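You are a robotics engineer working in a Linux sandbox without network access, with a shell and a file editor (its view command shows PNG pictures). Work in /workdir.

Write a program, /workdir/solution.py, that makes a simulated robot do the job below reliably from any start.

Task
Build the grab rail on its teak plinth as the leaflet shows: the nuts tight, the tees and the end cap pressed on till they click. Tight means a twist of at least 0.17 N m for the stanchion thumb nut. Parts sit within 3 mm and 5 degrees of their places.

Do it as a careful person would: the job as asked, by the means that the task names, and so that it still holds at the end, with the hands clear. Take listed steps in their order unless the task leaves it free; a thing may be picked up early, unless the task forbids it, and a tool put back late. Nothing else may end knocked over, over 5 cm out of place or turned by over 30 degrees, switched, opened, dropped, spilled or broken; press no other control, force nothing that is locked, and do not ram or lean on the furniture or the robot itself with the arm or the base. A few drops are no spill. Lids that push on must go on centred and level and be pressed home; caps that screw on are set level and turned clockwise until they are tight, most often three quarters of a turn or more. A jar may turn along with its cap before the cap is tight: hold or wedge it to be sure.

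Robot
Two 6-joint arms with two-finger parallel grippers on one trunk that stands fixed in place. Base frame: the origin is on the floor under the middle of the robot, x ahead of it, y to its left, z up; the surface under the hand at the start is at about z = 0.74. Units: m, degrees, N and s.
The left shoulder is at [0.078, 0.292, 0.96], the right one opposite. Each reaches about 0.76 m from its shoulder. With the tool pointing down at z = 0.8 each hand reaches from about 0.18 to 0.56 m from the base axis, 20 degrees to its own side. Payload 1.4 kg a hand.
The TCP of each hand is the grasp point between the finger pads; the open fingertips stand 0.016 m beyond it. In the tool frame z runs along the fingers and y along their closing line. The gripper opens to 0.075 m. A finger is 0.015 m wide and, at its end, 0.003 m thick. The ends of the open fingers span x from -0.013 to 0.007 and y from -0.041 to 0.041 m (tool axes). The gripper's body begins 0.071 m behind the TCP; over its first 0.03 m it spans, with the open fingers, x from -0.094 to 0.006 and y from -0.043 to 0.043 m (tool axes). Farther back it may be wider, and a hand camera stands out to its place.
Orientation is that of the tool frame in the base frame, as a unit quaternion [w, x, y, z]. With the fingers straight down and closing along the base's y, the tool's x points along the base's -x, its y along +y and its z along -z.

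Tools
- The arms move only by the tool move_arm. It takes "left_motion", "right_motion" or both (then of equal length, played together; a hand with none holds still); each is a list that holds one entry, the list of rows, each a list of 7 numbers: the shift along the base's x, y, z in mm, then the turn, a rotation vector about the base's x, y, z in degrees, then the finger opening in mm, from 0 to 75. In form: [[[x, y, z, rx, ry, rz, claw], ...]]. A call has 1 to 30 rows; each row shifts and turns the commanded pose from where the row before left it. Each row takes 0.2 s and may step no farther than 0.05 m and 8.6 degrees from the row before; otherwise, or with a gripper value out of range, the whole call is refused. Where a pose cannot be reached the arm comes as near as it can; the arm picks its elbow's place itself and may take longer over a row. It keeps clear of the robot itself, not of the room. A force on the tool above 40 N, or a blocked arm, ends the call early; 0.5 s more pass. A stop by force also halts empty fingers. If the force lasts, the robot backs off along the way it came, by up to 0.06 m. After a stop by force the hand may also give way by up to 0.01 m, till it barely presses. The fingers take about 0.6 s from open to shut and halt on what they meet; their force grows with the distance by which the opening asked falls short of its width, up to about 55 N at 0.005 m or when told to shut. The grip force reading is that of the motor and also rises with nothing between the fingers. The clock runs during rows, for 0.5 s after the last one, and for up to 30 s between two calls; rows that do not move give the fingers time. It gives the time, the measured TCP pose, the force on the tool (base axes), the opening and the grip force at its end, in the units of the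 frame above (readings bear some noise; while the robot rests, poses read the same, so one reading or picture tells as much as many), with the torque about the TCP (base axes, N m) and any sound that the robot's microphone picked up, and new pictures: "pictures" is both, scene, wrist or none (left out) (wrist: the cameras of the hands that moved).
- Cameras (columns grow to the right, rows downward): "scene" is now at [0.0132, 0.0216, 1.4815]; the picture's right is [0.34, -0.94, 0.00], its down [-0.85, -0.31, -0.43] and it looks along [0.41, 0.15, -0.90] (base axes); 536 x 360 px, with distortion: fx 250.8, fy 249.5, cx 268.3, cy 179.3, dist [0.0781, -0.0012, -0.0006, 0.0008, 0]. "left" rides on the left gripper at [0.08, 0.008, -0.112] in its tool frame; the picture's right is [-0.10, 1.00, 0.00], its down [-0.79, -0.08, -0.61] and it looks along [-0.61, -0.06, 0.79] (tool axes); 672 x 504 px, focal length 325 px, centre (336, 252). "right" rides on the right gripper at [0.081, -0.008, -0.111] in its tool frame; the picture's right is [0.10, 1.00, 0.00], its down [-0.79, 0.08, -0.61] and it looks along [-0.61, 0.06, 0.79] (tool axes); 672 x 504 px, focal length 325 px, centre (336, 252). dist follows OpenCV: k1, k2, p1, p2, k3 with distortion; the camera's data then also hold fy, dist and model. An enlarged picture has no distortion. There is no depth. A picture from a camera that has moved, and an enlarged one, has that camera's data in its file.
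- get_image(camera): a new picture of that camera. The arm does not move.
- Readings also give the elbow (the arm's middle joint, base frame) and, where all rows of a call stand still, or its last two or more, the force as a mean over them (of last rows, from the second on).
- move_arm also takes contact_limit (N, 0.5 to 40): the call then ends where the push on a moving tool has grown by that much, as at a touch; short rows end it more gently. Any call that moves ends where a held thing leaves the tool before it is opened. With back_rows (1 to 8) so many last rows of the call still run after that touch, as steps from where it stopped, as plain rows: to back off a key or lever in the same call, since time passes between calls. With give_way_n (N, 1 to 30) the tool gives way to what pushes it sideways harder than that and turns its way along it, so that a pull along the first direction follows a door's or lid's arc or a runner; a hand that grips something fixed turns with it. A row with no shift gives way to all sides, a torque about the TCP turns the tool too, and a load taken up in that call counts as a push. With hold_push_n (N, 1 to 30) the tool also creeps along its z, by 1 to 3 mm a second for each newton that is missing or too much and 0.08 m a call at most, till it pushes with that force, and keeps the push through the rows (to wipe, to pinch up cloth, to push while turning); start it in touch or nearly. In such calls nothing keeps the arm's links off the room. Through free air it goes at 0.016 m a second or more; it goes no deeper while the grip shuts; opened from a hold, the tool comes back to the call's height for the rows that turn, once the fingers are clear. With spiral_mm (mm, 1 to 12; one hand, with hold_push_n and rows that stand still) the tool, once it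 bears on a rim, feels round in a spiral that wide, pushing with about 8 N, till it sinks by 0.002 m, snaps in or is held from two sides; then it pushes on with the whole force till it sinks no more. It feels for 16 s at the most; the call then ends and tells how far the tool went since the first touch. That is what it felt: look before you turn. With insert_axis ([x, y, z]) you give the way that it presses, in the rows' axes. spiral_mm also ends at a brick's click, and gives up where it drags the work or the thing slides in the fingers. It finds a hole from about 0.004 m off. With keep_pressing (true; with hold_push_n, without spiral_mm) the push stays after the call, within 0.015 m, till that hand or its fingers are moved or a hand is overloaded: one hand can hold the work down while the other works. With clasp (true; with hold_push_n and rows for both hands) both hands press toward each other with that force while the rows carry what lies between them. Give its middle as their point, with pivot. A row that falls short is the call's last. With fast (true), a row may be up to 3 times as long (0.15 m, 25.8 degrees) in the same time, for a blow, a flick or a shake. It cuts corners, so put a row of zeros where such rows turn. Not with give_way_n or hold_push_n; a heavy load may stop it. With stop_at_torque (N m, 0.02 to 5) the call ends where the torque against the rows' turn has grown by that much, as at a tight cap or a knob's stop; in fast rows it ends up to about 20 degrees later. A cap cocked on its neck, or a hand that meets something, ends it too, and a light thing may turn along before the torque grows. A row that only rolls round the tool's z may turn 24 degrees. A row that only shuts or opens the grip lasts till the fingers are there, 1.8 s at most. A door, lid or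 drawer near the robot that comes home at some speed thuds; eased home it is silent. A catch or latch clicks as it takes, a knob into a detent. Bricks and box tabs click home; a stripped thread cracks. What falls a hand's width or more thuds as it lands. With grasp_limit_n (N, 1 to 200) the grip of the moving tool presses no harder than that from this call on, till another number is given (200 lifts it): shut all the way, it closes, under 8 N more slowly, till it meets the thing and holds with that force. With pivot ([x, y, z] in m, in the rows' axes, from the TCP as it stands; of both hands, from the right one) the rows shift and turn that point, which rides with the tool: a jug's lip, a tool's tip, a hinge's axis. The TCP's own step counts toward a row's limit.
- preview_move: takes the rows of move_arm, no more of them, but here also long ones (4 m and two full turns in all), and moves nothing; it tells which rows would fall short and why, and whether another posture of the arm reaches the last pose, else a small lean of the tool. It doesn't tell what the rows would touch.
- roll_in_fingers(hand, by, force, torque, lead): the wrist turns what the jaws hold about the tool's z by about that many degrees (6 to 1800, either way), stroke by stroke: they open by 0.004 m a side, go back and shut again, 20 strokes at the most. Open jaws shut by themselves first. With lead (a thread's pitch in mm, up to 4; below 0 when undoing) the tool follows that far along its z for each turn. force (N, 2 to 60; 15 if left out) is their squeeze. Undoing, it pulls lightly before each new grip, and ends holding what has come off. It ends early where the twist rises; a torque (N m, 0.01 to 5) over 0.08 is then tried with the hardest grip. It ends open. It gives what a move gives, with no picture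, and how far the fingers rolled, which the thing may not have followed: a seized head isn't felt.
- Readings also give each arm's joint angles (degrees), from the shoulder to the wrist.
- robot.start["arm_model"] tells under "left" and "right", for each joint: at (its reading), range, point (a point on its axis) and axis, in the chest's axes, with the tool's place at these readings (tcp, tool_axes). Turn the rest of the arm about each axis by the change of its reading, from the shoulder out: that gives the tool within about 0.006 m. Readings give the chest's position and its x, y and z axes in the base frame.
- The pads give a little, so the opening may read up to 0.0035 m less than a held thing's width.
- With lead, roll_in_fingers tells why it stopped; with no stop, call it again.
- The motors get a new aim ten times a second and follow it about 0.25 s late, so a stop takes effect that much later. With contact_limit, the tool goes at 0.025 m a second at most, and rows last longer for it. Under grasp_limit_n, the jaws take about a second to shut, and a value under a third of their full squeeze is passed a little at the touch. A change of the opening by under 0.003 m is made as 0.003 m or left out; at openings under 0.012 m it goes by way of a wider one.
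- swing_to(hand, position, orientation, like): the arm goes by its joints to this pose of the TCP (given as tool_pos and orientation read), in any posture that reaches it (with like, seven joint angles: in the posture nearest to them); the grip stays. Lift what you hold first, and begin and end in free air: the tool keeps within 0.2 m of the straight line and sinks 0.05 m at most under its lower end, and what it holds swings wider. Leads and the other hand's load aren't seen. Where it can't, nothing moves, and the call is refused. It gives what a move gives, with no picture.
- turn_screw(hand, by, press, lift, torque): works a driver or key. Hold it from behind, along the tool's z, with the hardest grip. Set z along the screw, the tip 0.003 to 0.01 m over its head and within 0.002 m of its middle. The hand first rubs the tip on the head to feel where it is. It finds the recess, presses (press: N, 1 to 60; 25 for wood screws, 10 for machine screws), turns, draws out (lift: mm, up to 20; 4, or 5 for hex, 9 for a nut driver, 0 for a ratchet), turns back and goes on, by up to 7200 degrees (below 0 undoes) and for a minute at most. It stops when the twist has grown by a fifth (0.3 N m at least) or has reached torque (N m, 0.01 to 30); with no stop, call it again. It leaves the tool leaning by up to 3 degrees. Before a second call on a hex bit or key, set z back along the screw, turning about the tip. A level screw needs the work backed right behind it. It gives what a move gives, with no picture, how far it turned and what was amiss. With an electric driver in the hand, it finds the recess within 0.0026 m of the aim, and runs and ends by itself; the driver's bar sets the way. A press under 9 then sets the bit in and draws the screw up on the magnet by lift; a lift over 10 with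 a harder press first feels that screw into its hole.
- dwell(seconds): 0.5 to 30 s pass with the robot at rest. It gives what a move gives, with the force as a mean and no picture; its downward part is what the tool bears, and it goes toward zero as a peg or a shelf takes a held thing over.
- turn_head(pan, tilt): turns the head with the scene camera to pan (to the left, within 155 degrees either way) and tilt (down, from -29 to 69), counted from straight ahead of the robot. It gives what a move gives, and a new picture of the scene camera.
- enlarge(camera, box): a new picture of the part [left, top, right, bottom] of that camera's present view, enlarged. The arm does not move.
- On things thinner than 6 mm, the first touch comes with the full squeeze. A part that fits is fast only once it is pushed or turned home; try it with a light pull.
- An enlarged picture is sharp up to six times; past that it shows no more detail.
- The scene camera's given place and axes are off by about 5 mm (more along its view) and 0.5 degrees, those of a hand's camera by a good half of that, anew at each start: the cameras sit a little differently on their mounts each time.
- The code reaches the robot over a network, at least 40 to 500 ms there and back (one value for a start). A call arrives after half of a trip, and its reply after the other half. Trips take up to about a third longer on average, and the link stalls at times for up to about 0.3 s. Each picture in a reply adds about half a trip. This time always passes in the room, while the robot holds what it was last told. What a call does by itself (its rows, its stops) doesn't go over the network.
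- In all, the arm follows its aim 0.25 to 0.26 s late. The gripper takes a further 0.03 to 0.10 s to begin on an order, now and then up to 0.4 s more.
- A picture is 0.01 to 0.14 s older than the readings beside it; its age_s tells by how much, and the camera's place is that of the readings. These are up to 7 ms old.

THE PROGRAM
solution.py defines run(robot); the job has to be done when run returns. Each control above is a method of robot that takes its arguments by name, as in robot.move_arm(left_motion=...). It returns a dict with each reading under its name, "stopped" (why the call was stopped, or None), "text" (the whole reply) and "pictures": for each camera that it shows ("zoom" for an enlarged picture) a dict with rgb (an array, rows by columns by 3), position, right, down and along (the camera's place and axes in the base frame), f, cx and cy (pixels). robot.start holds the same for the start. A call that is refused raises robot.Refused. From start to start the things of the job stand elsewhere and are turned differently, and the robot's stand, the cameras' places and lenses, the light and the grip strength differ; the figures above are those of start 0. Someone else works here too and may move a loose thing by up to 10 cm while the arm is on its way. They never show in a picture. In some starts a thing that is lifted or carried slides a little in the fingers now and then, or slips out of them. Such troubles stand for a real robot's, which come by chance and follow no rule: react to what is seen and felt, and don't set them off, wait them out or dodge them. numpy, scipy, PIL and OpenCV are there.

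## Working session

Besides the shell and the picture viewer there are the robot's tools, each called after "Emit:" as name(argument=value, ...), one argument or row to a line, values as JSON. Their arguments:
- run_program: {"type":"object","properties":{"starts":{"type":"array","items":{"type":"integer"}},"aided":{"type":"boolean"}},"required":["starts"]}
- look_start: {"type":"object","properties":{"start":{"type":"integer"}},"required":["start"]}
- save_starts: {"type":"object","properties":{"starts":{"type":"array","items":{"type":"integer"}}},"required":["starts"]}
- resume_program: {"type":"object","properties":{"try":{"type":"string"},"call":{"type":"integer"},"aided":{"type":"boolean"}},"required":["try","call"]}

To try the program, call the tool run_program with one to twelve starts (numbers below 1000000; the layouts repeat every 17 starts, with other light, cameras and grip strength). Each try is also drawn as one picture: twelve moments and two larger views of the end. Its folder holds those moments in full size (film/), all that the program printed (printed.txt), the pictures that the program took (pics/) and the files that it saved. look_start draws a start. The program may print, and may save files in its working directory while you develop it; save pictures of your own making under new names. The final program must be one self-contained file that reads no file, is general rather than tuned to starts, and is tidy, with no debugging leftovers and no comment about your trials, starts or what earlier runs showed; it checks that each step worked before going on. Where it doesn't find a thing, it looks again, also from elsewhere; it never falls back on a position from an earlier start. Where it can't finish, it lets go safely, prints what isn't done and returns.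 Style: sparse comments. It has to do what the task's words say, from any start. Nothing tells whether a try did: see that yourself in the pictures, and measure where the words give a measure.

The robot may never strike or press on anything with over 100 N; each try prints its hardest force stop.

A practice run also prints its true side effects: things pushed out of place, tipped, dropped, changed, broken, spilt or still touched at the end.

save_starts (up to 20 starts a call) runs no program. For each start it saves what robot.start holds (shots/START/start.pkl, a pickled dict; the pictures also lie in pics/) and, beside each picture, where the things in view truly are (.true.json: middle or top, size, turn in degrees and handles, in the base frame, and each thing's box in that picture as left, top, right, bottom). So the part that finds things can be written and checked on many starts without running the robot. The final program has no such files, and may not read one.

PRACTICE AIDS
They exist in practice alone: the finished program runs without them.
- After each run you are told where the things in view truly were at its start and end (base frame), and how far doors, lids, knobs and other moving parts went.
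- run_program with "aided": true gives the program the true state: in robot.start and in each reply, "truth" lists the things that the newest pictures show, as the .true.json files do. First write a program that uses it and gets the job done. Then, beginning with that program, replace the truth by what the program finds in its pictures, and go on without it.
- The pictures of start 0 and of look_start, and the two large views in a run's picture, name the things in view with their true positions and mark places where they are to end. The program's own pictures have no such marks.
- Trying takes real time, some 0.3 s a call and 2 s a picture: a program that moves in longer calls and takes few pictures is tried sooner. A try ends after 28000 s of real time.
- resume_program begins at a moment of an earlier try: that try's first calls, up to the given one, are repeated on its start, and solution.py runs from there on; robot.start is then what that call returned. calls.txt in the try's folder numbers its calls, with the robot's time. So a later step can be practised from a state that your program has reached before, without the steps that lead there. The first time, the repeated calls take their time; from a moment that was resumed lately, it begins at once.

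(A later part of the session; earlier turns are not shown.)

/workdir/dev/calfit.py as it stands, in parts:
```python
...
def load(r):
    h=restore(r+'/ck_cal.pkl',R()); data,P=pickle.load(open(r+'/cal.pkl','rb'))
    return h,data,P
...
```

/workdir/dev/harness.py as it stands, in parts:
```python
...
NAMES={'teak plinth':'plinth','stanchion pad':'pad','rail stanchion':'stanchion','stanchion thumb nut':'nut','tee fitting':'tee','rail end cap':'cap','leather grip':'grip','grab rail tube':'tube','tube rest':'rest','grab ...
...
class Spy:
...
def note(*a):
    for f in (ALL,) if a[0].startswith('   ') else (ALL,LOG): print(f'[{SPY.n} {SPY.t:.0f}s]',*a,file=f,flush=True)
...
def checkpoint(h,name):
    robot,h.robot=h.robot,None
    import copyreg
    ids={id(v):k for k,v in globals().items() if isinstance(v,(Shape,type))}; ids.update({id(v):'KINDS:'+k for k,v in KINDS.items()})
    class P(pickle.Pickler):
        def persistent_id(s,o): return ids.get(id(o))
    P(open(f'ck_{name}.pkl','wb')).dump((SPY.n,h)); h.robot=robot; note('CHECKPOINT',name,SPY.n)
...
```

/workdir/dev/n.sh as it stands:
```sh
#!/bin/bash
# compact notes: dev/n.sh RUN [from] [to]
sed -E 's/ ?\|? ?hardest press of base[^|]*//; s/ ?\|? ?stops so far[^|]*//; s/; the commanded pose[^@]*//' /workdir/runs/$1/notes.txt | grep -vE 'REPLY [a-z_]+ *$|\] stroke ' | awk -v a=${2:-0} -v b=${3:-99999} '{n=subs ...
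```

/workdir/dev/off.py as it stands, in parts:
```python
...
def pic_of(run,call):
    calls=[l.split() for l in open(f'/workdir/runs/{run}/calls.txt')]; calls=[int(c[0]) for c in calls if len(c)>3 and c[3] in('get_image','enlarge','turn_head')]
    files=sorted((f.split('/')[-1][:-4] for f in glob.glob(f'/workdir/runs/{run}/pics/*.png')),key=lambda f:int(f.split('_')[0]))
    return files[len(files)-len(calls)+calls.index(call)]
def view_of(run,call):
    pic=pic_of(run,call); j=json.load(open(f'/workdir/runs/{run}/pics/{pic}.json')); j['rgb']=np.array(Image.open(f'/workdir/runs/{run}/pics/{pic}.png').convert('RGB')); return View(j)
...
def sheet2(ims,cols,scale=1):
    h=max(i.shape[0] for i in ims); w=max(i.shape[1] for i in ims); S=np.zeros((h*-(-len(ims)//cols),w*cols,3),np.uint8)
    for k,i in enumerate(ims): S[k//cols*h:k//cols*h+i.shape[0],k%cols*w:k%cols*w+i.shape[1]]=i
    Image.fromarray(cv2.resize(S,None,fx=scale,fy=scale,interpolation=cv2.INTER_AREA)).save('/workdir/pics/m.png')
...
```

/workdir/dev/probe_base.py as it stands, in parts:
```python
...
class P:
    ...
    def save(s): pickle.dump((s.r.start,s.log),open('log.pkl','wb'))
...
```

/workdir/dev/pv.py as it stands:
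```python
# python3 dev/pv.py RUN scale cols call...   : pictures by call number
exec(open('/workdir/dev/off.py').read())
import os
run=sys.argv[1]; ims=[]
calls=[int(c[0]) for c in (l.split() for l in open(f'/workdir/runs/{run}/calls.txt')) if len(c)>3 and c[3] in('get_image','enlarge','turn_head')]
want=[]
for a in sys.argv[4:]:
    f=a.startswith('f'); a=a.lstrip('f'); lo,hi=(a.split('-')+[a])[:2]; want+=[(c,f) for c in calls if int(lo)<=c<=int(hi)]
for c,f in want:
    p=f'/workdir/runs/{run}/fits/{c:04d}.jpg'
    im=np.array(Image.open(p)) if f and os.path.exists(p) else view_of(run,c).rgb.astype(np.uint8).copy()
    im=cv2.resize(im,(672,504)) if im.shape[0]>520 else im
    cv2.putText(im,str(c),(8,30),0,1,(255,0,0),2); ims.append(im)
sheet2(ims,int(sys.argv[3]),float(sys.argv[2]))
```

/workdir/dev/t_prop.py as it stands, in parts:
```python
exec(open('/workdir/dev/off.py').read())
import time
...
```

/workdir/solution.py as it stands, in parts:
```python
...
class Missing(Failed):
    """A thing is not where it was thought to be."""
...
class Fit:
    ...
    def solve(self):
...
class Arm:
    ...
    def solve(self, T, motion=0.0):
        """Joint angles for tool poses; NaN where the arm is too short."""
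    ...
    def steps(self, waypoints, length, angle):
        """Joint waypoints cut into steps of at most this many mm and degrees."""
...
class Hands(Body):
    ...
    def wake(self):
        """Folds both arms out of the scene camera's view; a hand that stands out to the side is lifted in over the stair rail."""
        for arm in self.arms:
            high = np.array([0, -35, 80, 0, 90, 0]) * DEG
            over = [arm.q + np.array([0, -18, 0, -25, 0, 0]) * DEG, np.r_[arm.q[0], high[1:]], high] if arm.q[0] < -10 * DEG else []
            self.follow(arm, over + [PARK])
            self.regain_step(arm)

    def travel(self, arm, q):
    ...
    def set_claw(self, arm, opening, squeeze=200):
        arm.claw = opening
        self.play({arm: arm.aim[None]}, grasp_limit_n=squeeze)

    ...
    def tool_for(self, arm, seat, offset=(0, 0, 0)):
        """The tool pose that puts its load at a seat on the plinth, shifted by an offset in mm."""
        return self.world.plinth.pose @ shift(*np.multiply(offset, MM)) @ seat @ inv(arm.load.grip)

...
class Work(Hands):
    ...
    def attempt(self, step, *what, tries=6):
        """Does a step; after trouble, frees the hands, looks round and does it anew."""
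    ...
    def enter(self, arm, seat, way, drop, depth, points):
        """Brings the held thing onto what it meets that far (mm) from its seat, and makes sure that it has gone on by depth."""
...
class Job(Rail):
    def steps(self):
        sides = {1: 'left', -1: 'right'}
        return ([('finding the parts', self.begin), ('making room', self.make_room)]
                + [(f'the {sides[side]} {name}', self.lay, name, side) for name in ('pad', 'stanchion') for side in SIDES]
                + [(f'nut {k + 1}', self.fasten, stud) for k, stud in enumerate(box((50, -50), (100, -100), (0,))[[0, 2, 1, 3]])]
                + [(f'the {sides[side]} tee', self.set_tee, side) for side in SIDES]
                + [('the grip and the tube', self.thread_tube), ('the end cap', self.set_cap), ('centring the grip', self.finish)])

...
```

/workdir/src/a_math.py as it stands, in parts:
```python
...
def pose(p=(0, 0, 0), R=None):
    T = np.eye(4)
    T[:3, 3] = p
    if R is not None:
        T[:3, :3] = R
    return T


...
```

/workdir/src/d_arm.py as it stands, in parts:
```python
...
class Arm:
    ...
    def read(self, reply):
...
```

Emit:
resume_program(
  try="083_start401",
  call=160,
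  aided=true,
)

```text
start 401: the program ran to its end; ended at 677 s after 199 calls; force stops 0; side effects: none; picture: runs/085_start401/film.png
truly, at the start (base frame, m): teak plinth middle [0.394, 0.134, 0.763], turned -91.0 degrees; stanchion pad middle [0.392, 0.329, 0.744], turned -88.0 degrees; rail stanchion middle [0.369, 0.39, 0.773], turned -92.0 degrees; stanchion pad middle [0.425, -0.058, 0.744], turned -103.0 degrees; rail stanchion middle [0.377, -0.137, 0.773], turned -95.0 degrees; leather grip middle [0.599, 0.144, 0.769], turned -178.0 degrees; grab rail tube middle [0.541, 0.15, 0.764], turned -178.0 degrees; tee fitting middle [0.526, -0.175, 0.755], turned 11.0 degrees; stanchion thumb nut middle [0.399, 0.448, 0.747], turned -4.0 degrees; stanchion thumb nut middle [0.501, 0.381, 0.747], turned -79.0 degrees; stanchion thumb nut middle [0.424, -0.196, 0.747], turned -18.0 degrees; stanchion thumb nut middle [0.586, -0.173, 0.747], turned -60.0 degrees; rail end cap middle [0.597, -0.099, 0.753], turned 55.0 degrees; teal vinyl pleat middle [0.34, -0.318, 0.756], turned 0.0 degrees; blue vinyl bolster middle [0.425, -0.318, 0.759], turned 0.0 degrees; backrest backer middle [0.42, -0.605, 0.754], turned -90.0 degrees
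truly, at the end (base frame, m): teak plinth middle [0.394, 0.134, 0.763], turned -91.0 degrees; stanchion pad middle [0.395, 0.233, 0.767], turned -91.0 degrees; rail stanchion middle [0.396, 0.233, 0.804], turned -91.0 degrees; stanchion pad middle [0.392, 0.035, 0.767], turned -91.0 degrees; rail stanchion middle [0.39, 0.033, 0.804], turned -91.0 degrees; leather grip middle [0.599, 0.144, 0.769], turned -178.0 degrees; grab rail tube middle [0.541, 0.15, 0.764], turned -178.0 degrees; tee fitting middle [0.644, 0.377, 0.755], turned -53.0 degrees; tee fitting middle [0.526, -0.175, 0.755], turned 11.0 degrees; stanchion thumb nut middle [0.501, 0.381, 0.747], turned -79.0 degrees; stanchion thumb nut middle [0.424, -0.196, 0.747], turned -18.0 degrees; stanchion thumb nut middle [0.586, -0.173, 0.747], turned -60.0 degrees; rail end cap middle [0.597, -0.099, 0.753], turned 55.0 degrees; tube rest middle [0.57, 0.143, 0.755], turned -88.0 degrees; blue vinyl bolster middle [0.425, -0.318, 0.759], turned 0.0 degrees; teal vinyl pleat middle [0.34, -0.318, 0.756], turned 0.0 degrees
Trying again, for let fall.
Trying again, for let fall.
```

```bash
cd /workdir; cp bak/solution_083.py solution.py; R=$(ls runs | tail -1); echo $R; W=220 dev/n.sh $R; grep -E "ways|part stanchion" runs/$R/all.txt | cut -c1-200; cat /tmp/mk_out.txt
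```

```text
085_start401
[9 270s] survey [('plinth', 397, 132, 766), ('leaflet', 793, 61, 872), ('tube', 546, 147, 763), ('grip', 605, 140, 769), ('rest', 576, 139, 755), ('nut', 589, -180, 747), ('nut', 508, 380, 747), ('nut', 404, 448, 747), (
[38 328s] survey [('plinth', 397, 131, 766), ('leaflet', 793, 60, 872), ('tube', 546, 146, 763), ('grip', 605, 140, 769), ('rest', 576, 139, 756), ('nut', 589, -180, 747), ('nut', 508, 379, 747), ('nut', 404, 447, 747), 
[38 328s] CHECKPOINT 5 38
[46 362s] pick stanchion [ 1.5 -0.1  1.8] [-2.9  2.5  1.7] [ 37.   37.1 113.4  -4.9  55.6 -45.4]
[47 364s] pick again [ 1.5 -1.5  0.9] [-0.5  1.7  1.5]
[66 411s] pick stanchion [-0.6 -3.5 -1.2] [-0.3 -0.5  1.6] [ 31.6  31.4 110.4  31.   91.6  14.9]
[67 413s] pick again [-0.5 -0.5 -1.8] [-0.4 -0.2  1.3]
[72 420s] LET FALL (55, -55, 10)
[72 420s] TROUBLE lay Missing let fall @ lay>e 
[82 427s] survey [('plinth', 397, 131, 766), ('leaflet', 793, 60, 872), ('tube', 546, 147, 763), ('grip', 605, 140, 769), ('rest', 576, 139, 755), ('nut', 589, -180, 747), ('nut', 508, 379, 747), ('nut', 404, 447, 747), 
[91 446s] survey [('plinth', 398, 131, 766), ('leaflet', 795, 61, 872), ('tube', 547, 147, 763), ('grip', 606, 140, 769), ('rest', 577, 139, 755), ('stanchion', 446, -42, 773), ('nut', 591, -180, 747), ('nut', 509, 380, 
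[106 474s] survey [('plinth', 397, 131, 766), ('leaflet', 794, 60, 872), ('tube', 546, 147, 763), ('grip', 605, 140, 769), ('rest', 576, 139, 755), ('stanchion', 445, -42, 773), ('nut', 589, -180, 747), ('nut', 426, -202
[108 488s] ADOPT stanchion False
[121 523s] pick stanchion [ 1.1 -1.3  2.6] [0.  0.6 2.4] [43.8 61.5 53.1 49.5 90.4  1.3]
[122 525s] pick again [1.1 0.4 1.2] [-2.   2.9  0.6]
[127 532s] LET FALL (0, -45, 15)
[127 532s] TROUBLE lay Missing let fall @ lay>e 
[137 538s] survey [('plinth', 397, 131, 766), ('leaflet', 793, 61, 872), ('tube', 546, 147, 763), ('grip', 605, 140, 769), ('rest', 576, 139, 755), ('nut', 589, -180, 747), ('nut', 426, -202, 747), ('nut', 404, 447, 747)
[146 558s] survey [('plinth', 398, 131, 766), ('leaflet', 795, 61, 872), ('tube', 547, 147, 763), ('grip', 606, 140, 769), ('rest', 577, 139, 755), ('nut', 591, -180, 747), ('nut', 509, 380, 747), ('nut', 427, -202, 747)
[149 578s] REPLY move_arm stopped in row 2 (left hand): the force on the tool changed by as much as was asked@ 
[162 590s] survey [('plinth', 397, 131, 766), ('leaflet', 794, 60, 872), ('tube', 546, 147, 763), ('grip', 605, 140, 769), ('rest', 576, 139, 755), ('nut', 589, -180, 747), ('nut', 426, -203, 747), ('nut', 508, 379, 747)
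[164 605s] ADOPT stanchion False
[172 629s] pick stanchion [-0.2  0.   1.5] [-1.9 -1.1  2.2] [ 16.5  44.6 109.9  23.9  59.2  99.8]
[185 659s] pick stanchion [-0.4 -0.1 -0.4] [0.1 1.3 2.2] [ 59.8  57.9  59.8  49.9  83.4 -42.8]
[191 668s] line_up 0 [-1.7  3.4 16.2 -1.7  4.2 15.8] [-0.7 -0.2 -0.4]
[193 670s] line_up 1 [-0.   0.8 17.5 -0.   0.6 17.2] [-0.3 -0.2  0.1]
[195 672s] ENTRY stanchion 15 5.0 [ 1.4 -1.3 -0.3]
[199 676s] LEFT stanchion [-0.2 -0.4  0.4 -0.6 -0.  -0.2]
[199 676s] END [('teak plinth', [0.394, 0.134, 0.763], -91.0), ('stanchion pad', [0.395, 0.233, 0.767], -91.0), ('rail stanchion', [0.396, 0.233, 0.804], -91.0), ('stanchion pad', [0.392, 0.035, 0.767], -91.0), ('rail st
[9 270s]    part stanchion False [0.11, 0.09, 0.08, 0.07, 0.05]
[9 270s]    part stanchion True [0.32, 0.13, 0.12, 0.08, 0.04]
[38 328s]    part stanchion False [0.12, 0.09, 0.09, 0.04]
[38 328s]    part stanchion True [0.27, 0.12, 0.11, 0.09, 0.09]
[40 347s]    ways stanchion [0.54, 0.18, 0.64]
[42 351s]    ways stanchion [0.79, 0.49, 0.61]
[44 356s]    ways stanchion [0.71]
[57 388s]    ways stanchion [0.84, 0.34]
[60 396s]    ways stanchion [0.76, 0.32]
[63 404s]    ways stanchion [0.83, 0.3]
[65 408s]    ways stanchion [0.75]
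[82 427s]    part stanchion False [0.12, 0.09, 0.08, 0.05]
[82 427s]    part stanchion True [0.44, 0.18, 0.13, 0.12, 0.05]
[91 446s]    part stanchion False [0.91, 0.15, 0.1, 0.09, 0.09]
[106 474s]    part stanchion False [0.92, 0.14, 0.12, 0.1, 0.09]
[111 496s]    ways stanchion [0.74, 0.4]
[114 504s]    ways stanchion [0.84, 0.26]
[117 513s]    ways stanchion [0.71, 0.43]
[119 518s]    ways stanchion [0.67]
[137 538s]    part stanchion False [0.11, 0.09, 0.09, 0.07, 0.07]
[137 538s]    part stanchion True [0.4, 0.18, 0.12, 0.11, 0.05]
[146 558s]    part stanchion False [0.13, 0.1, 0.09, 0.04]
[146 558s]    part stanchion True [0.39, 0.13, 0.09, 0.04, 0.03]
[162 590s]    part stanchion False [0.12, 0.09, 0.09, 0.04]
[162 590s]    part stanchion True [0.38, 0.13, 0.12, 0.07, 0.06]
[166 614s]    ways stanchion [0.74, 0.17]
[168 620s]    ways stanchion [0.72, 0.12]
[170 624s]    ways stanchion [0.61]
[182 652s]    ways stanchion [0.79, 0.34]
[184 656s]    ways stanchion [0.82]

 0 [345 135]    stair (29, 'bring>fetch>approach>travel>follow') lean 65 cpu 23 s, 994 s of rows; tee [367 135 800]; tee [ 397 -128 755]; tee [ 347 -120 777]; tube y -111 x 1.0 q6 -94 room 24; let go at 272; let go at 144; let go at 120 
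 1 [354 27]    stair (18, 'attempt>thread_tube>retake_tube>travel>follow') lean 60 cpu 25 s, 953 s of rows; nut [570 232 740]; tee [543 247 755]; tee [596 259 777]; tee [ 394 -191 777]; tube y -109 x 1.0 q6 -78 room 40; let go at 304; let go at 194; let go at 120 
 2 [250 110]    stair (27, 'bring>fetch>pick>pick>advance') lean 57 cpu 24 s, 1242 s of rows; tee [361 358 755]; tee [268 355 777]; tee [ 472 -145 777]; tube y -110 x 1.0 q6 -89 room 29; let go at 304; let go at 120 
 3 [330 88]    stair (17, 'attempt>attempt>thread_tube>retake_tube>run_up') lean 60 cpu 15 s, 966 s of rows; tee [522 279 777]; tee [ 547 -207 755]; tee [ 547 -197 777]; tube y -110 x 1.0 q6 -93 room 25; let go at 256; let go at 120 
 4 [240 115]    stair (34, 'bring>fetch>approach>travel>follow') lean 56 cpu 25 s, 1249 s of rows; tee [411 385 755]; tee [294 365 777]; tee [ 372 -112 777]; tube y -111 x 1.0 q6 -90 room 28; let go at 265; let go at 120 
 5 [419 148]    stair (17, 'bring>fetch>pick>pick>run_up') lean 57 cpu 27 s, 961 s of rows; nut [595 364 740]; nut [570 -61 740]; tee [418 399 755]; tee [441 149 800]; tee [ 465 -103 755]; tee [ 372 -112 777]; grip [ 370 -111 756]; tube y -110 x 1.0 q6 -98 room 19; let go at 288; let go at 138; let go at 120 
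 6 [289 63]    stair (28, 'bring>fetch>approach>travel>follow') lean 60 cpu 32 s, 1256 s of rows; tee [335 303 755]; tee [345 353 775]; tee [ 450 -106 755]; tee [446 -95 777]; tube y -111 x 1.0 q6 -78 room 40; let go at 304; let go at 120 
 7 [429 29]    stair (35, 'bring>fetch>approach>travel>follow') lean 51 cpu 13 s, 878 s of rows; nut [ 520 -187 740]; tee [522 289 777]; tee [ 547 -212 777]; tube y -108 x 1.0 q6 -94 room 24; let go at 256; let go at 120 
 8 [318 82]    stair (18, 'attempt>thread_tube>retake_tube>travel>follow') lean 59 cpu 22 s, 972 s of rows; tee [447 334 777]; tee [ 268 -164 777]; tube y -111 x 1.0 q6 -84 room 30; let go at 298; let go at 138; let go at 120 
 9 [257 72]    stair (32, 'bring>fetch>approach>travel>follow') lean 59 cpu 26 s, 1227 s of rows; tee [368 315 755]; tee [268 331 777]; tee [ 372 -171 777]; tube y -111 x 1.0 q6 -80 room 38; let go at 298; let go at 120 
 10 [391 131]    stair (26, 'attempt>attempt>thread_tube>retake_tube>run_up') lean 49 cpu 23 s, 907 s of rows; tee [596 324 777]; tee [ 521 -151 777]; grip [ 470 -124 756]; tube y -111 x 1.0 q6 -93 room 25; let go at 320; let go at 191; let go at 120 
 11 [217 117]    stair (29, 'put_down>put_down>withdraw>rise>glide') lean 56 cpu 19 s, 1272 s of rows; tee [422 383 777]; tube y -110 x 1.0 q6 -90 room 23; let go at 265; let go at 120 
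 12 [382 49]    stair (26, 'bring>fetch>approach>travel>follow') lean 60 cpu 21 s, 902 s of rows; nut [445 264 740]; nut [ 570 -111 740]; tee [445 314 775]; tee [ 545 -236 775]; tube y -110 x 1.0 q6 -79 room 39; let go at 265; let go at 138; let go at 120 
 13 [237 88]    stair (28, 'put_down>put_down>withdraw>rise>glide') lean 61 cpu 23 s, 1273 s of rows; tee [268 322 777]; tee [ 370 -152 775]; tube y -111 x 1.0 q6 -84 room 31; let go at 265; let go at 138; let go at 120 
 14 [355 139]    stair (12, 'attempt>attempt>thread_tube>retake_tube>run_up') lean 64 cpu 15 s, 1013 s of rows; tee [455 362 755]; tee [377 140 800]; tee [ 411 -117 755]; tee [ 422 -115 777]; tube y -111 x 1.0 q6 -93 room 25; let go at 265; let go at 120 
 15 [409 135]    stair (25, 'bring>fetch>put_down>put_down>run_up') lean 54 cpu 29 s, 960 s of rows; nut [495 359 740]; tee [593 349 755]; tee [595 359 775]; tee [ 520 -141 775]; grip [ 470 -116 756]; tube y -111 x 1.0 q6 -89 room 29; let go at 320; let go at 191; let go at 120 
 16 [322 -28]    stair (16, 'fetch>pick>pick>rise>glide') lean 58 cpu 50 s, 984 s of rows; tee [420 230 775]; tee [ 447 -297 777]; tube y -109 x 1.0 q6 -62 room 42; let go at 312; let go at 176; let go at 120
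```

```bash
cd /workdir; cat runs/083_start402/printed.txt runs/083_start418/printed.txt | cut -c1-260; python3 dev/pv.py 085_start401 0.7 3 200 202 217 326 328 271 2>&1 | tail -1; ls runs/085_start401/fits | tr '\n' ' '; python3 - <<'EOF'
from PIL import Image
ims=[Image.open(f'/workdir/runs/085_start401/fits/{c:04d}.jpg').resize((560,420)) for c in (40,42,57,111,166,168)]
S=Image.new('RGB',(1680,840))
for k,i in enumerate(ims): S.paste(i,(k%3*560,k//3*420))
S.save('/workdir/pics/m.png')
EOF
```

```text
Trying again, for stopped in row 3 (right hand): the force on the tool passed its limit at 40 N (the readings are from after the stop); the commanded pose is now the measured one.
The grab rail is built.
Trying again, for the nut is not where it was.
Trying again, for the right arm did not get there.
The grab rail is built.
0009.jpg 0011.jpg 0013.jpg 0015.jpg 0017.jpg 0019.jpg 0022.jpg 0024.jpg 0026.jpg 0028.jpg 0030.jpg 0038.jpg 0040.jpg 0042.jpg 0044.jpg 0057.jpg 0060.jpg 0063.jpg 0065.jpg 0082.jpg 0091.jpg 0092.jpg 0106.jpg 0108.jpg 0111.jpg 0114.jpg 0117.jpg 0119.jpg 0137.jpg 0146.jpg 0147.jpg 0162.jpg 0164.jpg 0166.jpg 0168.jpg 0170.jpg 0182.jpg 0184.jpg 0189.jpg 0191.jpg 0193.jpg 0195.jpg 0199.jpg 
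```

View /workdir/pics/m.png

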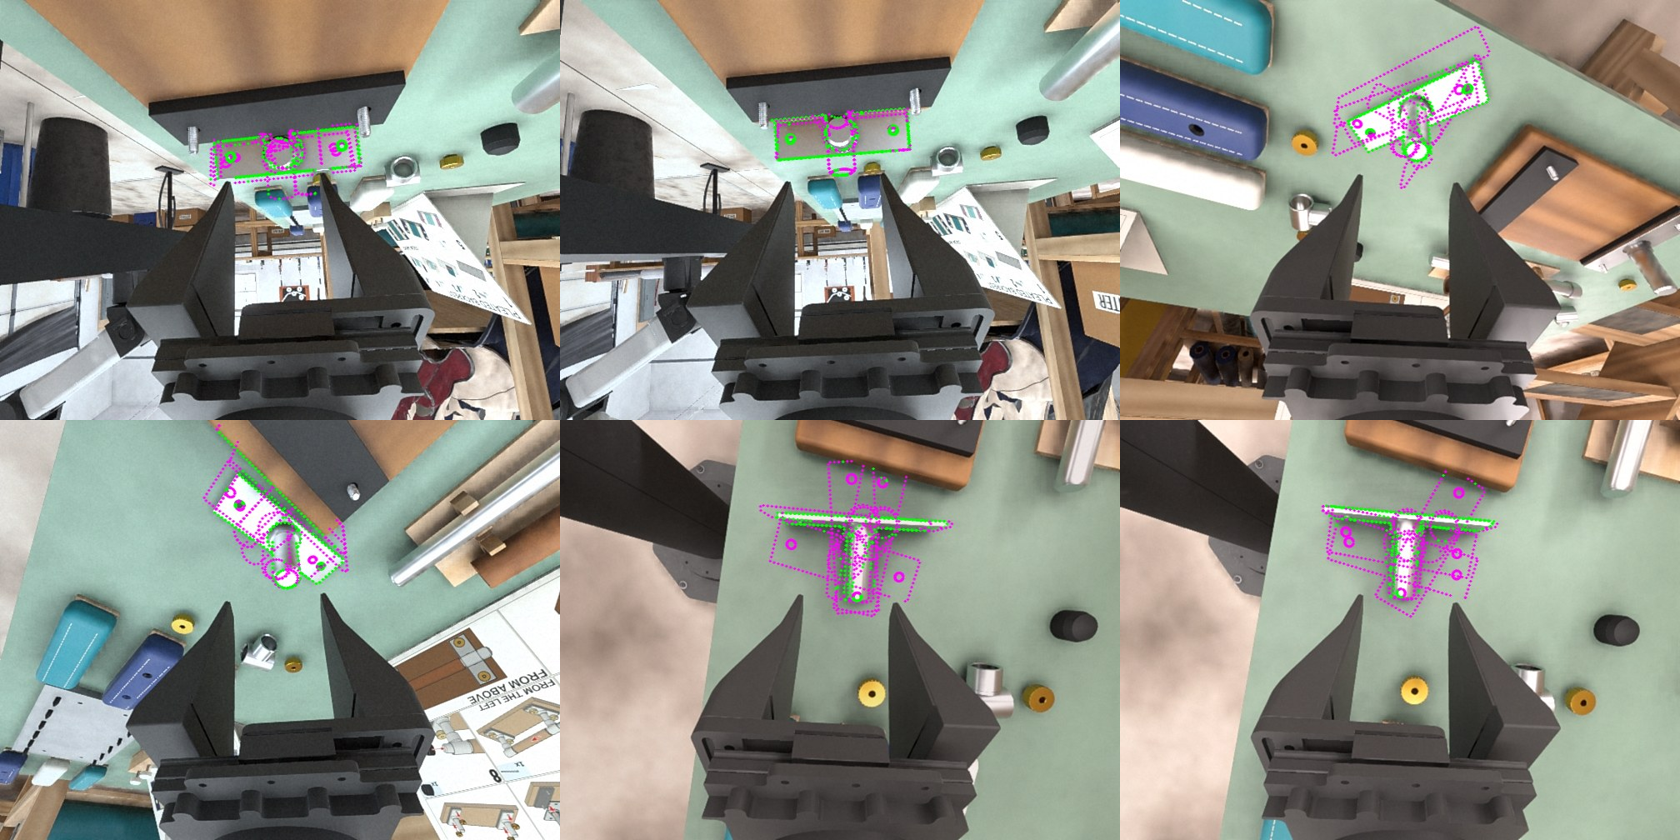

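```bash
cd /workdir; for r in 402 418; do echo $r; grep -E "turn_head" runs/083_start$r/calls.txt | tr '\n' ';'; echo; wc -l runs/083_start$r/calls.txt; done; grep -vE "s (move_arm|get_image|enlarge|turn_head|swing_to|dwell)$" runs/083_start402/calls.txt | head
```

```text
402
5 9.9 s turn_head;30 57.7 s turn_head;66 123.7 s turn_head;676 1193.2 s turn_head;805 1397.0 s turn_head;817 1421.0 s turn_head;824 1432.4 s turn_head;
825 runs/083_start402/calls.txt
418
6 14.6 s turn_head;35 63.8 s turn_head;136 203.0 s turn_head;691 1298.3 s turn_head;751 1395.8 s turn_head;765 1420.7 s turn_head;772 1431.5 s turn_head;
773 runs/083_start418/calls.txt
```

```bash
cd /workdir; sed -n 655,678p runs/083_start402/calls.txt | tr '\n' ';'; echo; sed -n 668,693p runs/083_start418/calls.txt | tr '\n' ';'; python3 - <<'EOF'
exec(open('/workdir/dev/off.py').read())
ims=[]
for run,hi in (('083_start402',676),('083_start418',691)):
    calls=[int(c[0]) for c in (l.split() for l in open(f'/workdir/runs/{run}/calls.txt')) if len(c)>3 and c[3] in('get_image','enlarge','turn_head') and int(c[0])<=hi][-6:]
    for c in calls:
        v=view_of(run,c); im=cv2.resize(v.rgb.astype(np.uint8),(560,420)); cv2.putText(im,pic_of(run,c)[-6:]+str(c),(8,30),0,1,(255,0,0),2); ims.append(im); print(run,c,v.pose[:3,3].round(3))
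sheet2(ims,4,0.8)
EOF
```

```text
655 1166.0 s get_image;656 1166.3 s enlarge;657 1168.6 s move_arm;658 1168.7 s get_image;659 1169.0 s enlarge;660 1170.9 s move_arm;661 1171.0 s get_image;662 1172.8 s move_arm;663 1174.4 s move_arm;664 1176.0 s move_arm;665 1177.6 s move_arm;666 1178.7 s move_arm;667 1180.7 s move_arm;668 1181.7 s move_arm;669 1183.1 s move_arm;670 1183.8 s swing_to;671 1184.8 s move_arm;672 1185.7 s swing_to;673 1186.7 s move_arm;674 1188.1 s move_arm;675 1192.1 s move_arm;676 1193.2 s turn_head;677 1193.3 s enlarge;678 1193.5 s enlarge;
668 1247.5 s move_arm;669 1248.9 s move_arm;670 1250.5 s move_arm;671 1252.2 s move_arm;672 1254.0 s move_arm;673 1255.8 s move_arm;674 1256.6 s move_arm;675 1257.4 s move_arm;676 1258.2 s swing_to;677 1277.2 s move_arm;678 1277.9 s swing_to;679 1278.9 s move_arm;680 1279.9 s move_arm;681 1280.6 s swing_to;682 1282.0 s move_arm;683 1282.8 s swing_to;684 1283.7 s move_arm;685 1284.6 s move_arm;686 1285.4 s swing_to;687 1286.3 s move_arm;688 1287.7 s move_arm;689 1292.9 s move_arm;690 1297.3 s move_arm;691 1298.3 s turn_head;692 1298.4 s enlarge;693 1298.5 s enlarge;083_start402 655 [0.2  0.01 0.99]
083_start402 656 [0.2  0.01 0.99]
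083_start402 658 [0.2  0.01 0.99]
083_start402 659 [0.2  0.01 0.99]
083_start402 661 [0.2  0.01 0.98]
083_start402 676 [0.03 0.   1.49]
083_start418 636 [0.35 0.01 0.95]
083_start418 639 [0.35 0.01 0.95]
083_start418 643 [0.35 0.01 0.95]
083_start418 651 [0.35 0.54 1.01]
083_start418 652 [0.35 0.54 1.01]
083_start418 691 [ 0.03 -0.    1.49]
```

View /workdir/pics/m.png

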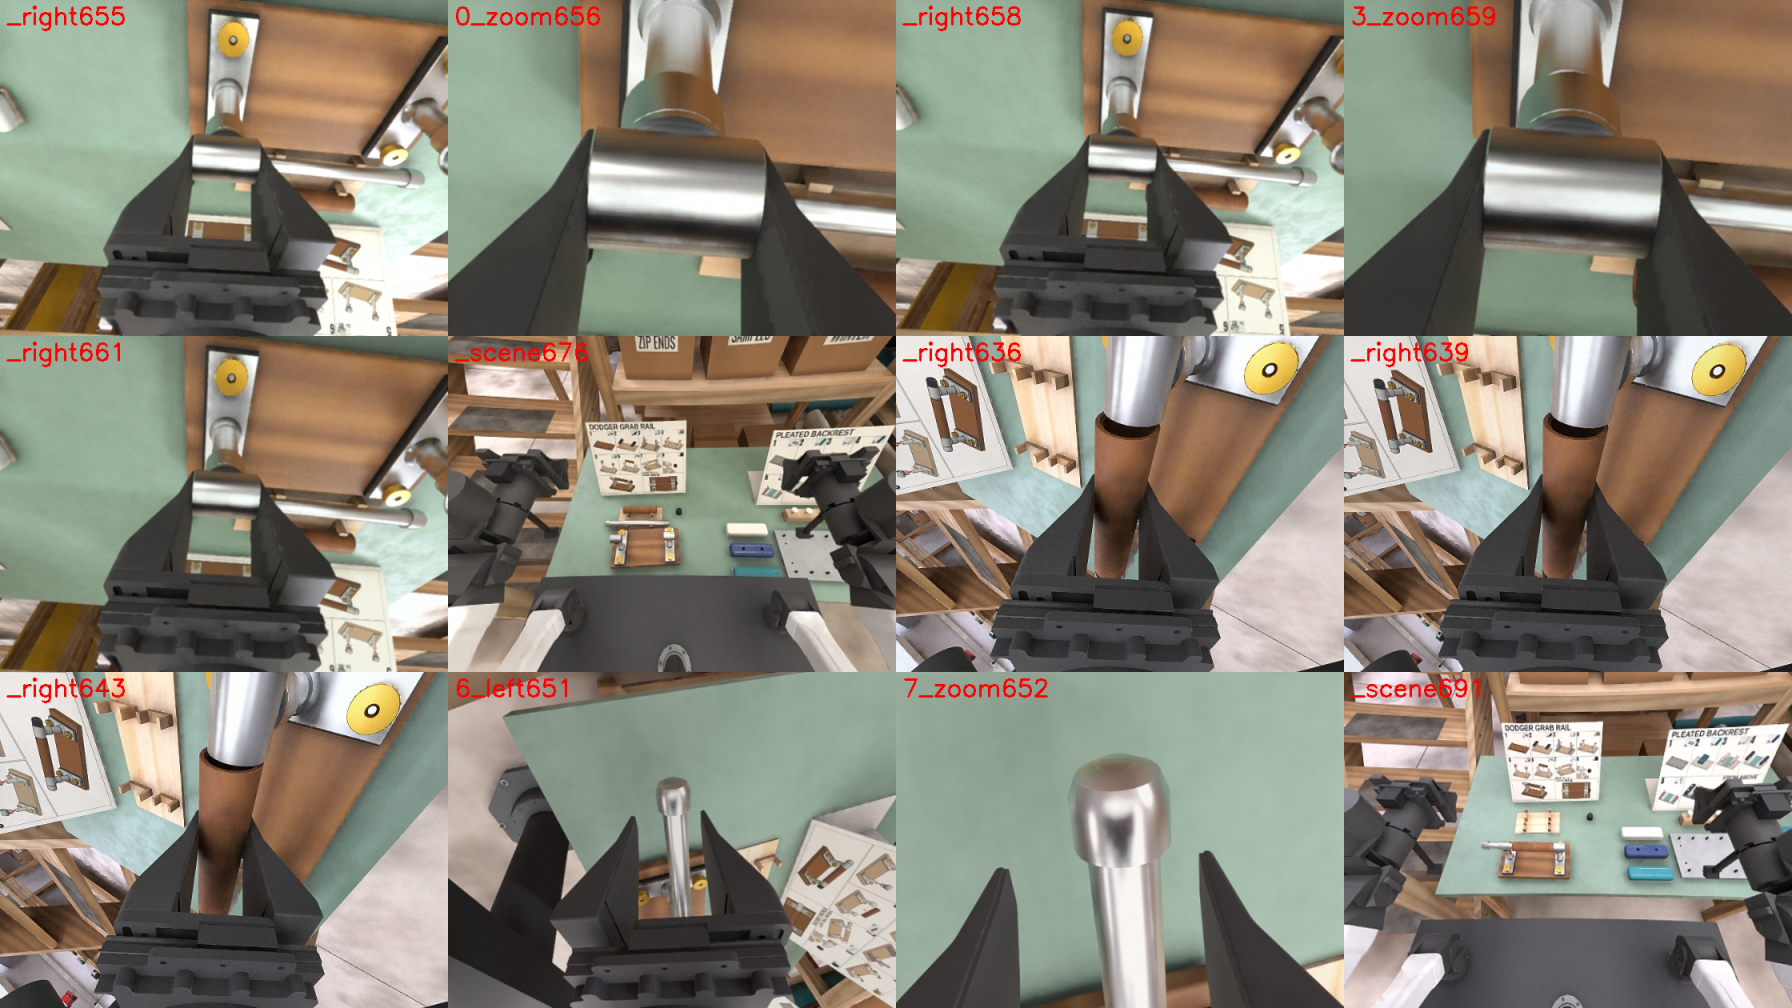

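```bash
cd /workdir; cat > dev/p_drop2.py <<'EOF'
import glob,traceback
for _f in sorted(glob.glob('/workdir/src/*.py'))+['/workdir/dev/harness.py']: exec(compile(open(_f).read(),_f,'exec'))
def run(robot):
    global SPY
    SPY=robot=Spy(robot); h=Job(robot); h.wake()
    odd=int(os.getcwd().split('start')[-1])%2
    drops={('pad',1):[(0,46,0)] if odd else [(-85,-60,0)],('pad',-1):[(12,3,0)] if odd else [(40,-50,0)],('stanchion',-1):[(14,-5,0)] if odd else [(0,-32,0)]}; enter=h.enter
    def e(arm,seat,*a):
        d=drops.get((arm.load.name,np.sign(seat[1,3])))
        if not d: return enter(arm,seat,*a)
        off=d.pop(0); h.travel(arm,arm.solve(h.tool_for(arm,seat,np.add(off,(0,0,32))))); h.set_claw(arm,60); note('LET FALL',arm.load.name,off); arm.load=None
        raise Missing('let fall')
    h.enter=e; steps=h.steps()[:6]
    try:
        for k,(name,*step) in enumerate(steps):
            try: h.attempt(*step,tries=4)
            except Failed as t: note('GAVE UP',name,t); break
            del h.enter; checkpoint(h,k+1); h.enter=e
    finally: note('END',[(t['name'],t['centre'],t['yaw']) for t in robot.truth if t['name'] in NAMES])
EOF
cp dev/p_drop2.py solution.py
```

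```text
(no output)
```

Emit:
run_program(
  starts=[10,7],
  aided=true,
)

```text
start 10: the program ran to its end; ended at 298 s after 167 calls; force stops 0; side effects: none; picture: runs/086_start10/film.png
truly, at the start (base frame, m): teak plinth middle [0.394, 0.134, 0.763], turned -91.0 degrees; stanchion pad middle [0.392, 0.329, 0.744], turned -88.0 degrees; rail stanchion middle [0.369, 0.39, 0.773], turned -92.0 degrees; stanchion pad middle [0.425, -0.058, 0.744], turned -103.0 degrees; rail stanchion middle [0.377, -0.137, 0.773], turned -95.0 degrees; leather grip middle [0.599, 0.144, 0.769], turned -178.0 degrees; grab rail tube middle [0.541, 0.15, 0.764], turned -178.0 degrees; tee fitting middle [0.644, 0.377, 0.755], turned -53.0 degrees; tee fitting middle [0.526, -0.175, 0.755], turned 11.0 degrees; stanchion thumb nut middle [0.399, 0.448, 0.747], turned -4.0 degrees; stanchion thumb nut middle [0.501, 0.381, 0.747], turned -79.0 degrees; stanchion thumb nut middle [0.424, -0.196, 0.747], turned -18.0 degrees; stanchion thumb nut middle [0.586, -0.173, 0.747], turned -60.0 degrees; rail end cap middle [0.597, -0.099, 0.753], turned 55.0 degrees; teal vinyl pleat middle [0.34, -0.318, 0.756], turned 0.0 degrees; blue vinyl bolster middle [0.425, -0.318, 0.759], turned 0.0 degrees
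truly, at the end (base frame, m): teak plinth middle [0.394, 0.134, 0.763], turned -91.0 degrees; rail stanchion middle [0.369, 0.39, 0.773], turned -92.0 degrees; stanchion pad middle [0.397, 0.233, 0.767], turned -91.0 degrees; rail stanchion middle [0.377, -0.137, 0.773], turned -95.0 degrees; leather grip middle [0.599, 0.144, 0.769], turned -178.0 degrees; grab rail tube middle [0.541, 0.15, 0.764], turned -178.0 degrees; tee fitting middle [0.644, 0.377, 0.755], turned -53.0 degrees; tee fitting middle [0.526, -0.175, 0.755], turned 11.0 degrees; stanchion thumb nut middle [0.399, 0.448, 0.747], turned -4.0 degrees; stanchion thumb nut middle [0.501, 0.381, 0.747], turned -79.0 degrees; stanchion thumb nut middle [0.424, -0.196, 0.747], turned -18.0 degrees; stanchion thumb nut middle [0.586, -0.173, 0.747], turned -60.0 degrees; rail end cap middle [0.597, -0.099, 0.753], turned 55.0 degrees; tube rest middle [0.57, 0.143, 0.755], turned -88.0 degrees; teal vinyl pleat middle [0.34, -0.318, 0.756], turned 0.0 degrees; blue vinyl bolster middle [0.425, -0.318, 0.759], turned 0.0 degrees
Trying again, for let fall.
Trying again, for no pad is to be seen.
Trying again, for no pad is to be seen.
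Trying again, for no pad is to be seen.

start 7: the program ran to its end; ended at 413 s after 239 calls; force stops 0; side effects: none; picture: runs/086_start7/film.png
truly, at the start (base frame, m): teak plinth middle [0.429, 0.027, 0.763], turned -97.0 degrees; stanchion pad middle [0.453, 0.221, 0.744], turned -91.0 degrees; rail stanchion middle [0.41, 0.319, 0.773], turned 124.0 degrees; stanchion pad middle [0.528, -0.174, 0.744], turned -98.0 degrees; rail stanchion middle [0.438, -0.248, 0.773], turned -89.0 degrees; leather grip middle [0.622, 0.028, 0.769], turned 179.0 degrees; grab rail tube middle [0.564, 0.037, 0.764], turned 179.0 degrees; tee fitting middle [0.531, 0.332, 0.755], turned -27.0 degrees; tee fitting middle [0.584, -0.27, 0.755], turned -152.0 degrees; stanchion thumb nut middle [0.596, 0.245, 0.747], turned 30.0 degrees; stanchion thumb nut middle [0.646, 0.255, 0.747], turned 72.0 degrees; stanchion thumb nut middle [0.759, -0.186, 0.747], turned 155.0 degrees; stanchion thumb nut middle [0.458, -0.302, 0.747], turned 110.0 degrees; rail end cap middle [0.654, -0.191, 0.753], turned -56.0 degrees; teal vinyl pleat middle [0.39, -0.418, 0.756], turned 0.0 degrees; blue vinyl bolster middle [0.475, -0.418, 0.759], turned 0.0 degrees
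truly, at the end (base frame, m): teak plinth middle [0.429, 0.027, 0.763], turned -97.0 degrees; stanchion pad middle [0.442, 0.125, 0.767], turned 83.0 degrees; rail stanchion middle [0.441, 0.125, 0.804], turned 83.0 degrees; stanchion pad middle [0.417, -0.072, 0.767], turned -96.0 degrees; rail stanchion middle [0.416, -0.072, 0.804], turned -97.0 degrees; leather grip middle [0.622, 0.028, 0.769], turned 179.0 degrees; grab rail tube middle [0.564, 0.037, 0.764], turned 179.0 degrees; tee fitting middle [0.531, 0.332, 0.755], turned -27.0 degrees; tee fitting middle [0.584, -0.27, 0.755], turned -152.0 degrees; stanchion thumb nut middle [0.596, 0.245, 0.747], turned 30.0 degrees; stanchion thumb nut middle [0.646, 0.255, 0.747], turned 72.0 degrees; stanchion thumb nut middle [0.458, -0.303, 0.747], turned 110.0 degrees; rail end cap middle [0.654, -0.191, 0.753], turned -56.0 degrees; tube rest middle [0.593, 0.028, 0.755], turned -91.0 degrees; teal vinyl pleat middle [0.39, -0.418, 0.756], turned 0.0 degrees; blue vinyl bolster middle [0.475, -0.418, 0.759], turned 0.0 degrees
Trying again, for let fall.
Trying again, for let fall.
Trying again, for let fall.
Trying again, for no room for the right hand.
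```

```bash
cd /workdir; cp bak/solution_083.py solution.py; for R in $(ls runs | tail -2); do echo $R; grep -E "ways|TROUBLE|LET|GAVE|LEFT|ADOPT|pick [ps]|CHECK|REPLY move_arm [a-z]|part (pad|stanchion)" runs/$R/all.txt | cut -c1-170; done
```

```text
086_start10
[12 15s]    part pad False [0.87, 0.85]
[12 15s]    part stanchion False [0.88, 0.71, 0.12, 0.08, 0.04]
[41 67s]    part pad False [0.88, 0.84]
[41 67s]    part stanchion False [0.89, 0.7, 0.12, 0.08, 0.06]
[41 67s] CHECKPOINT 1 41
[41 67s] CHECKPOINT 2 41
[43 81s]    ways pad [0.94]
[45 82s]    ways pad [0.91]
[47 86s]    ways pad [0.93]
[48 88s] pick pad [-0.3 -0.   1.2] [-0.2  0.3  4.1] [ -5.1  34.3 113.6  22.1  89.8  -2.4]
[53 94s] LET FALL pad (-85, -60, 0)
[53 94s] TROUBLE lay Missing let fall @ lay>e 
[54 95s] REPLY move_arm heard: thud @ 
[64 102s]    part pad False [0.89]
[64 102s]    part stanchion False [0.88, 0.68, 0.14, 0.12, 0.11]
[73 119s]    part pad False [0.86]
[73 119s]    part stanchion False [0.79, 0.69, 0.13, 0.12, 0.1]
[76 137s] ADOPT pad False
[78 140s]    ways pad [0.87]
[80 142s]    ways pad [0.88]
[82 145s]    ways pad [0.83]
[84 149s] pick pad [-0.1  1.4  1. ] [-3.3  2.2  3.5] [45.3 63.7 55.8 46.8 95.2 32.9]
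[98 167s] LEFT pad [ 0.9 -0.2 -0.5 -0.1  0.2 -0.1]
[98 167s] CHECKPOINT 3 98
[98 167s] TROUBLE lay Missing no pad is to be seen @ lay>bring 
[109 175s]    part stanchion False [0.9, 0.68, 0.14, 0.11, 0.09]
[109 175s]    part pad True [0.12]
[118 192s]    part stanchion False [0.81, 0.68, 0.14, 0.12, 0.1]
[121 210s] ADOPT pad False
[121 210s] TROUBLE lay Missing no pad is to be seen @ lay>bring 
[132 218s]    part stanchion False [0.87, 0.69, 0.14, 0.1, 0.09]
[132 218s]    part pad True [0.12]
[141 235s]    part stanchion False [0.77, 0.7, 0.13, 0.1, 0.1]
[144 253s] ADOPT pad False
[144 253s] TROUBLE lay Missing no pad is to be seen @ lay>bring 
[155 261s]    part stanchion False [0.89, 0.69, 0.13, 0.12, 0.09]
[155 261s]    part pad True [0.13]
[164 279s]    part stanchion False [0.78, 0.71, 0.13, 0.1, 0.09]
[167 298s] ADOPT pad False
[167 298s] TROUBLE lay Missing no pad is to be seen @ lay>bring 
[167 298s] GAVE UP the right pad no pad is to be seen
086_start7
[12 15s]    part pad False [0.88, 0.86]
[12 15s]    part stanchion False [0.84, 0.81, 0.09, 0.06, 0.04]
[41 65s]    part pad False [0.88, 0.87]
[41 65s]    part stanchion False [0.83, 0.8, 0.1, 0.08, 0.04]
[41 65s] CHECKPOINT 1 41
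[41 65s] CHECKPOINT 2 41
[43 78s]    ways pad [0.97]
[45 80s]    ways pad [0.97]
[47 83s]    ways pad [0.97]
[48 84s] pick pad [-0.  -0.2  1.3] [ 1.2 -0.7  1. ] [11.8 44.  95.2 32.7 91.   6.5]
[53 91s] LET FALL pad (0, 46, 0)
[53 91s] TROUBLE lay Missing let fall @ lay>e 
[64 98s]    part pad False [0.88, 0.82]
[64 98s]    part stanchion False [0.84, 0.8, 0.16, 0.12, 0.1]
[66 113s] ADOPT pad False
[68 115s]    ways pad [0.97]
[70 118s]    ways pad [0.97]
[71 120s] pick pad [-0.5 -1.3  0.7] [0.5 0.4 1.5] [13.6 44.6 94.4 33.  90.3 -2.7]
[85 136s] LEFT pad [ 0.2 -0.1 -0.1 -0.2  0.3 -0. ]
[85 136s] CHECKPOINT 3 85
[88 143s]    ways pad [0.97]
[90 146s]    ways pad [0.97]
[92 150s] pick pad [ 0.2 -1.1  2. ] [-5.5 -0.6  0.8] [13.9 59.4 65.6 45.5 92.9 22.5]
[98 159s] LET FALL pad (12, 3, 0)
[98 159s] TROUBLE lay Missing let fall @ lay>e 
[109 167s]    part pad False [0.35]
[109 167s]    part stanchion False [0.83, 0.8, 0.15, 0.13, 0.12]
[111 181s] ADOPT pad False
[113 183s]    ways pad [0.4, 0.45, 0.88]
[115 186s]    ways pad [0.96]
[117 189s]    ways pad [0.97]
[119 193s] pick pad [ 1.2 -0.7  2. ] [-1.3  0.3  1. ] [29.  47.5 77.3 50.8 92.3 36.4]
[134 214s] LEFT pad [-0.   0.1 -0.   0.1  0.3  0. ]
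[134 214s] CHECKPOINT 4 134
[137 222s]    ways stanchion [0.91, 0.36]
[139 223s]    ways stanchion [0.89, 0.39]
[141 227s]    ways stanchion [0.85]
[142 229s] pick stanchion [ 0.3 -1.3  0.6] [-0.5  0.2  1.9] [ -3.   31.3 109.3  31.5  90.6   1.8]
[158 247s] LEFT stanchion [-0.2 -0.1  0.  -0.2  0.   0.1]
[158 247s] CHECKPOINT 5 158
[161 254s]    ways stanchion [0.93, 0.36]
[163 258s]    ways stanchion [0.92]
[165 263s] pick stanchion [-0.2  2.   0.5] [-1.1 -1.4  1.9] [  8.8  39.1  96.5  39.4  88.6 -11.6]
[171 273s] LET FALL stanchion (14, -5, 0)
[171 273s] TROUBLE lay Missing let fall @ lay>e 
[182 281s]    part stanchion False [0.11, 0.1, 0.08, 0.07, 0.04]
[182 281s]    part stanchion True [0.56, 0.12, 0.1, 0.07, 0.06]
[184 295s] ADOPT stanchion False
[186 305s]    ways stanchion [0.7, 0.15, 0.73]
[188 310s]    ways stanchion [0.55, 0.15, 0.68]
[190 314s]    ways stanchion [0.58, 0.18, 0.73]
[192 319s]    ways stanchion [0.46]
[194 326s] pick stanchion [ 11.7 -11.7  17.2] [ 0.5 -8.8 11.9] [-3.2 55.2 95.2 48.5 41.9 85.2]
[194 326s] TROUBLE lay Failed no room for the right hand @ lay>bring>fetch>pick>run_up 
[205 336s]    part stanchion False [0.12, 0.09, 0.08, 0.07, 0.04]
[205 336s]    part stanchion True [0.55, 0.12, 0.09, 0.07, 0.06]
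[207 351s] ADOPT stanchion False
[209 361s]    ways stanchion [0.75, 0.17, 0.72]
[211 366s]    ways stanchion [0.81]
[212 369s] pick stanchion [-3.7  0.  -1.2] [-1.9 -1.7  1.7] [  7.   39.6 119.9  14.1  60.8 105.5]
[222 390s]    ways stanchion [0.92, 0.17]
[224 394s]    ways stanchion [0.93]
[225 396s] pick stanchion [-0.7  1.2 -0.4] [ 3.   0.8 -0.1] [ 17.6  35.3 103.3  37.7  85.8 -41.4]
[239 412s] LEFT stanchion [-0.1  0.2 -0.2  0.1  0.2  0.2]
[239 412s] CHECKPOINT 6 239
```

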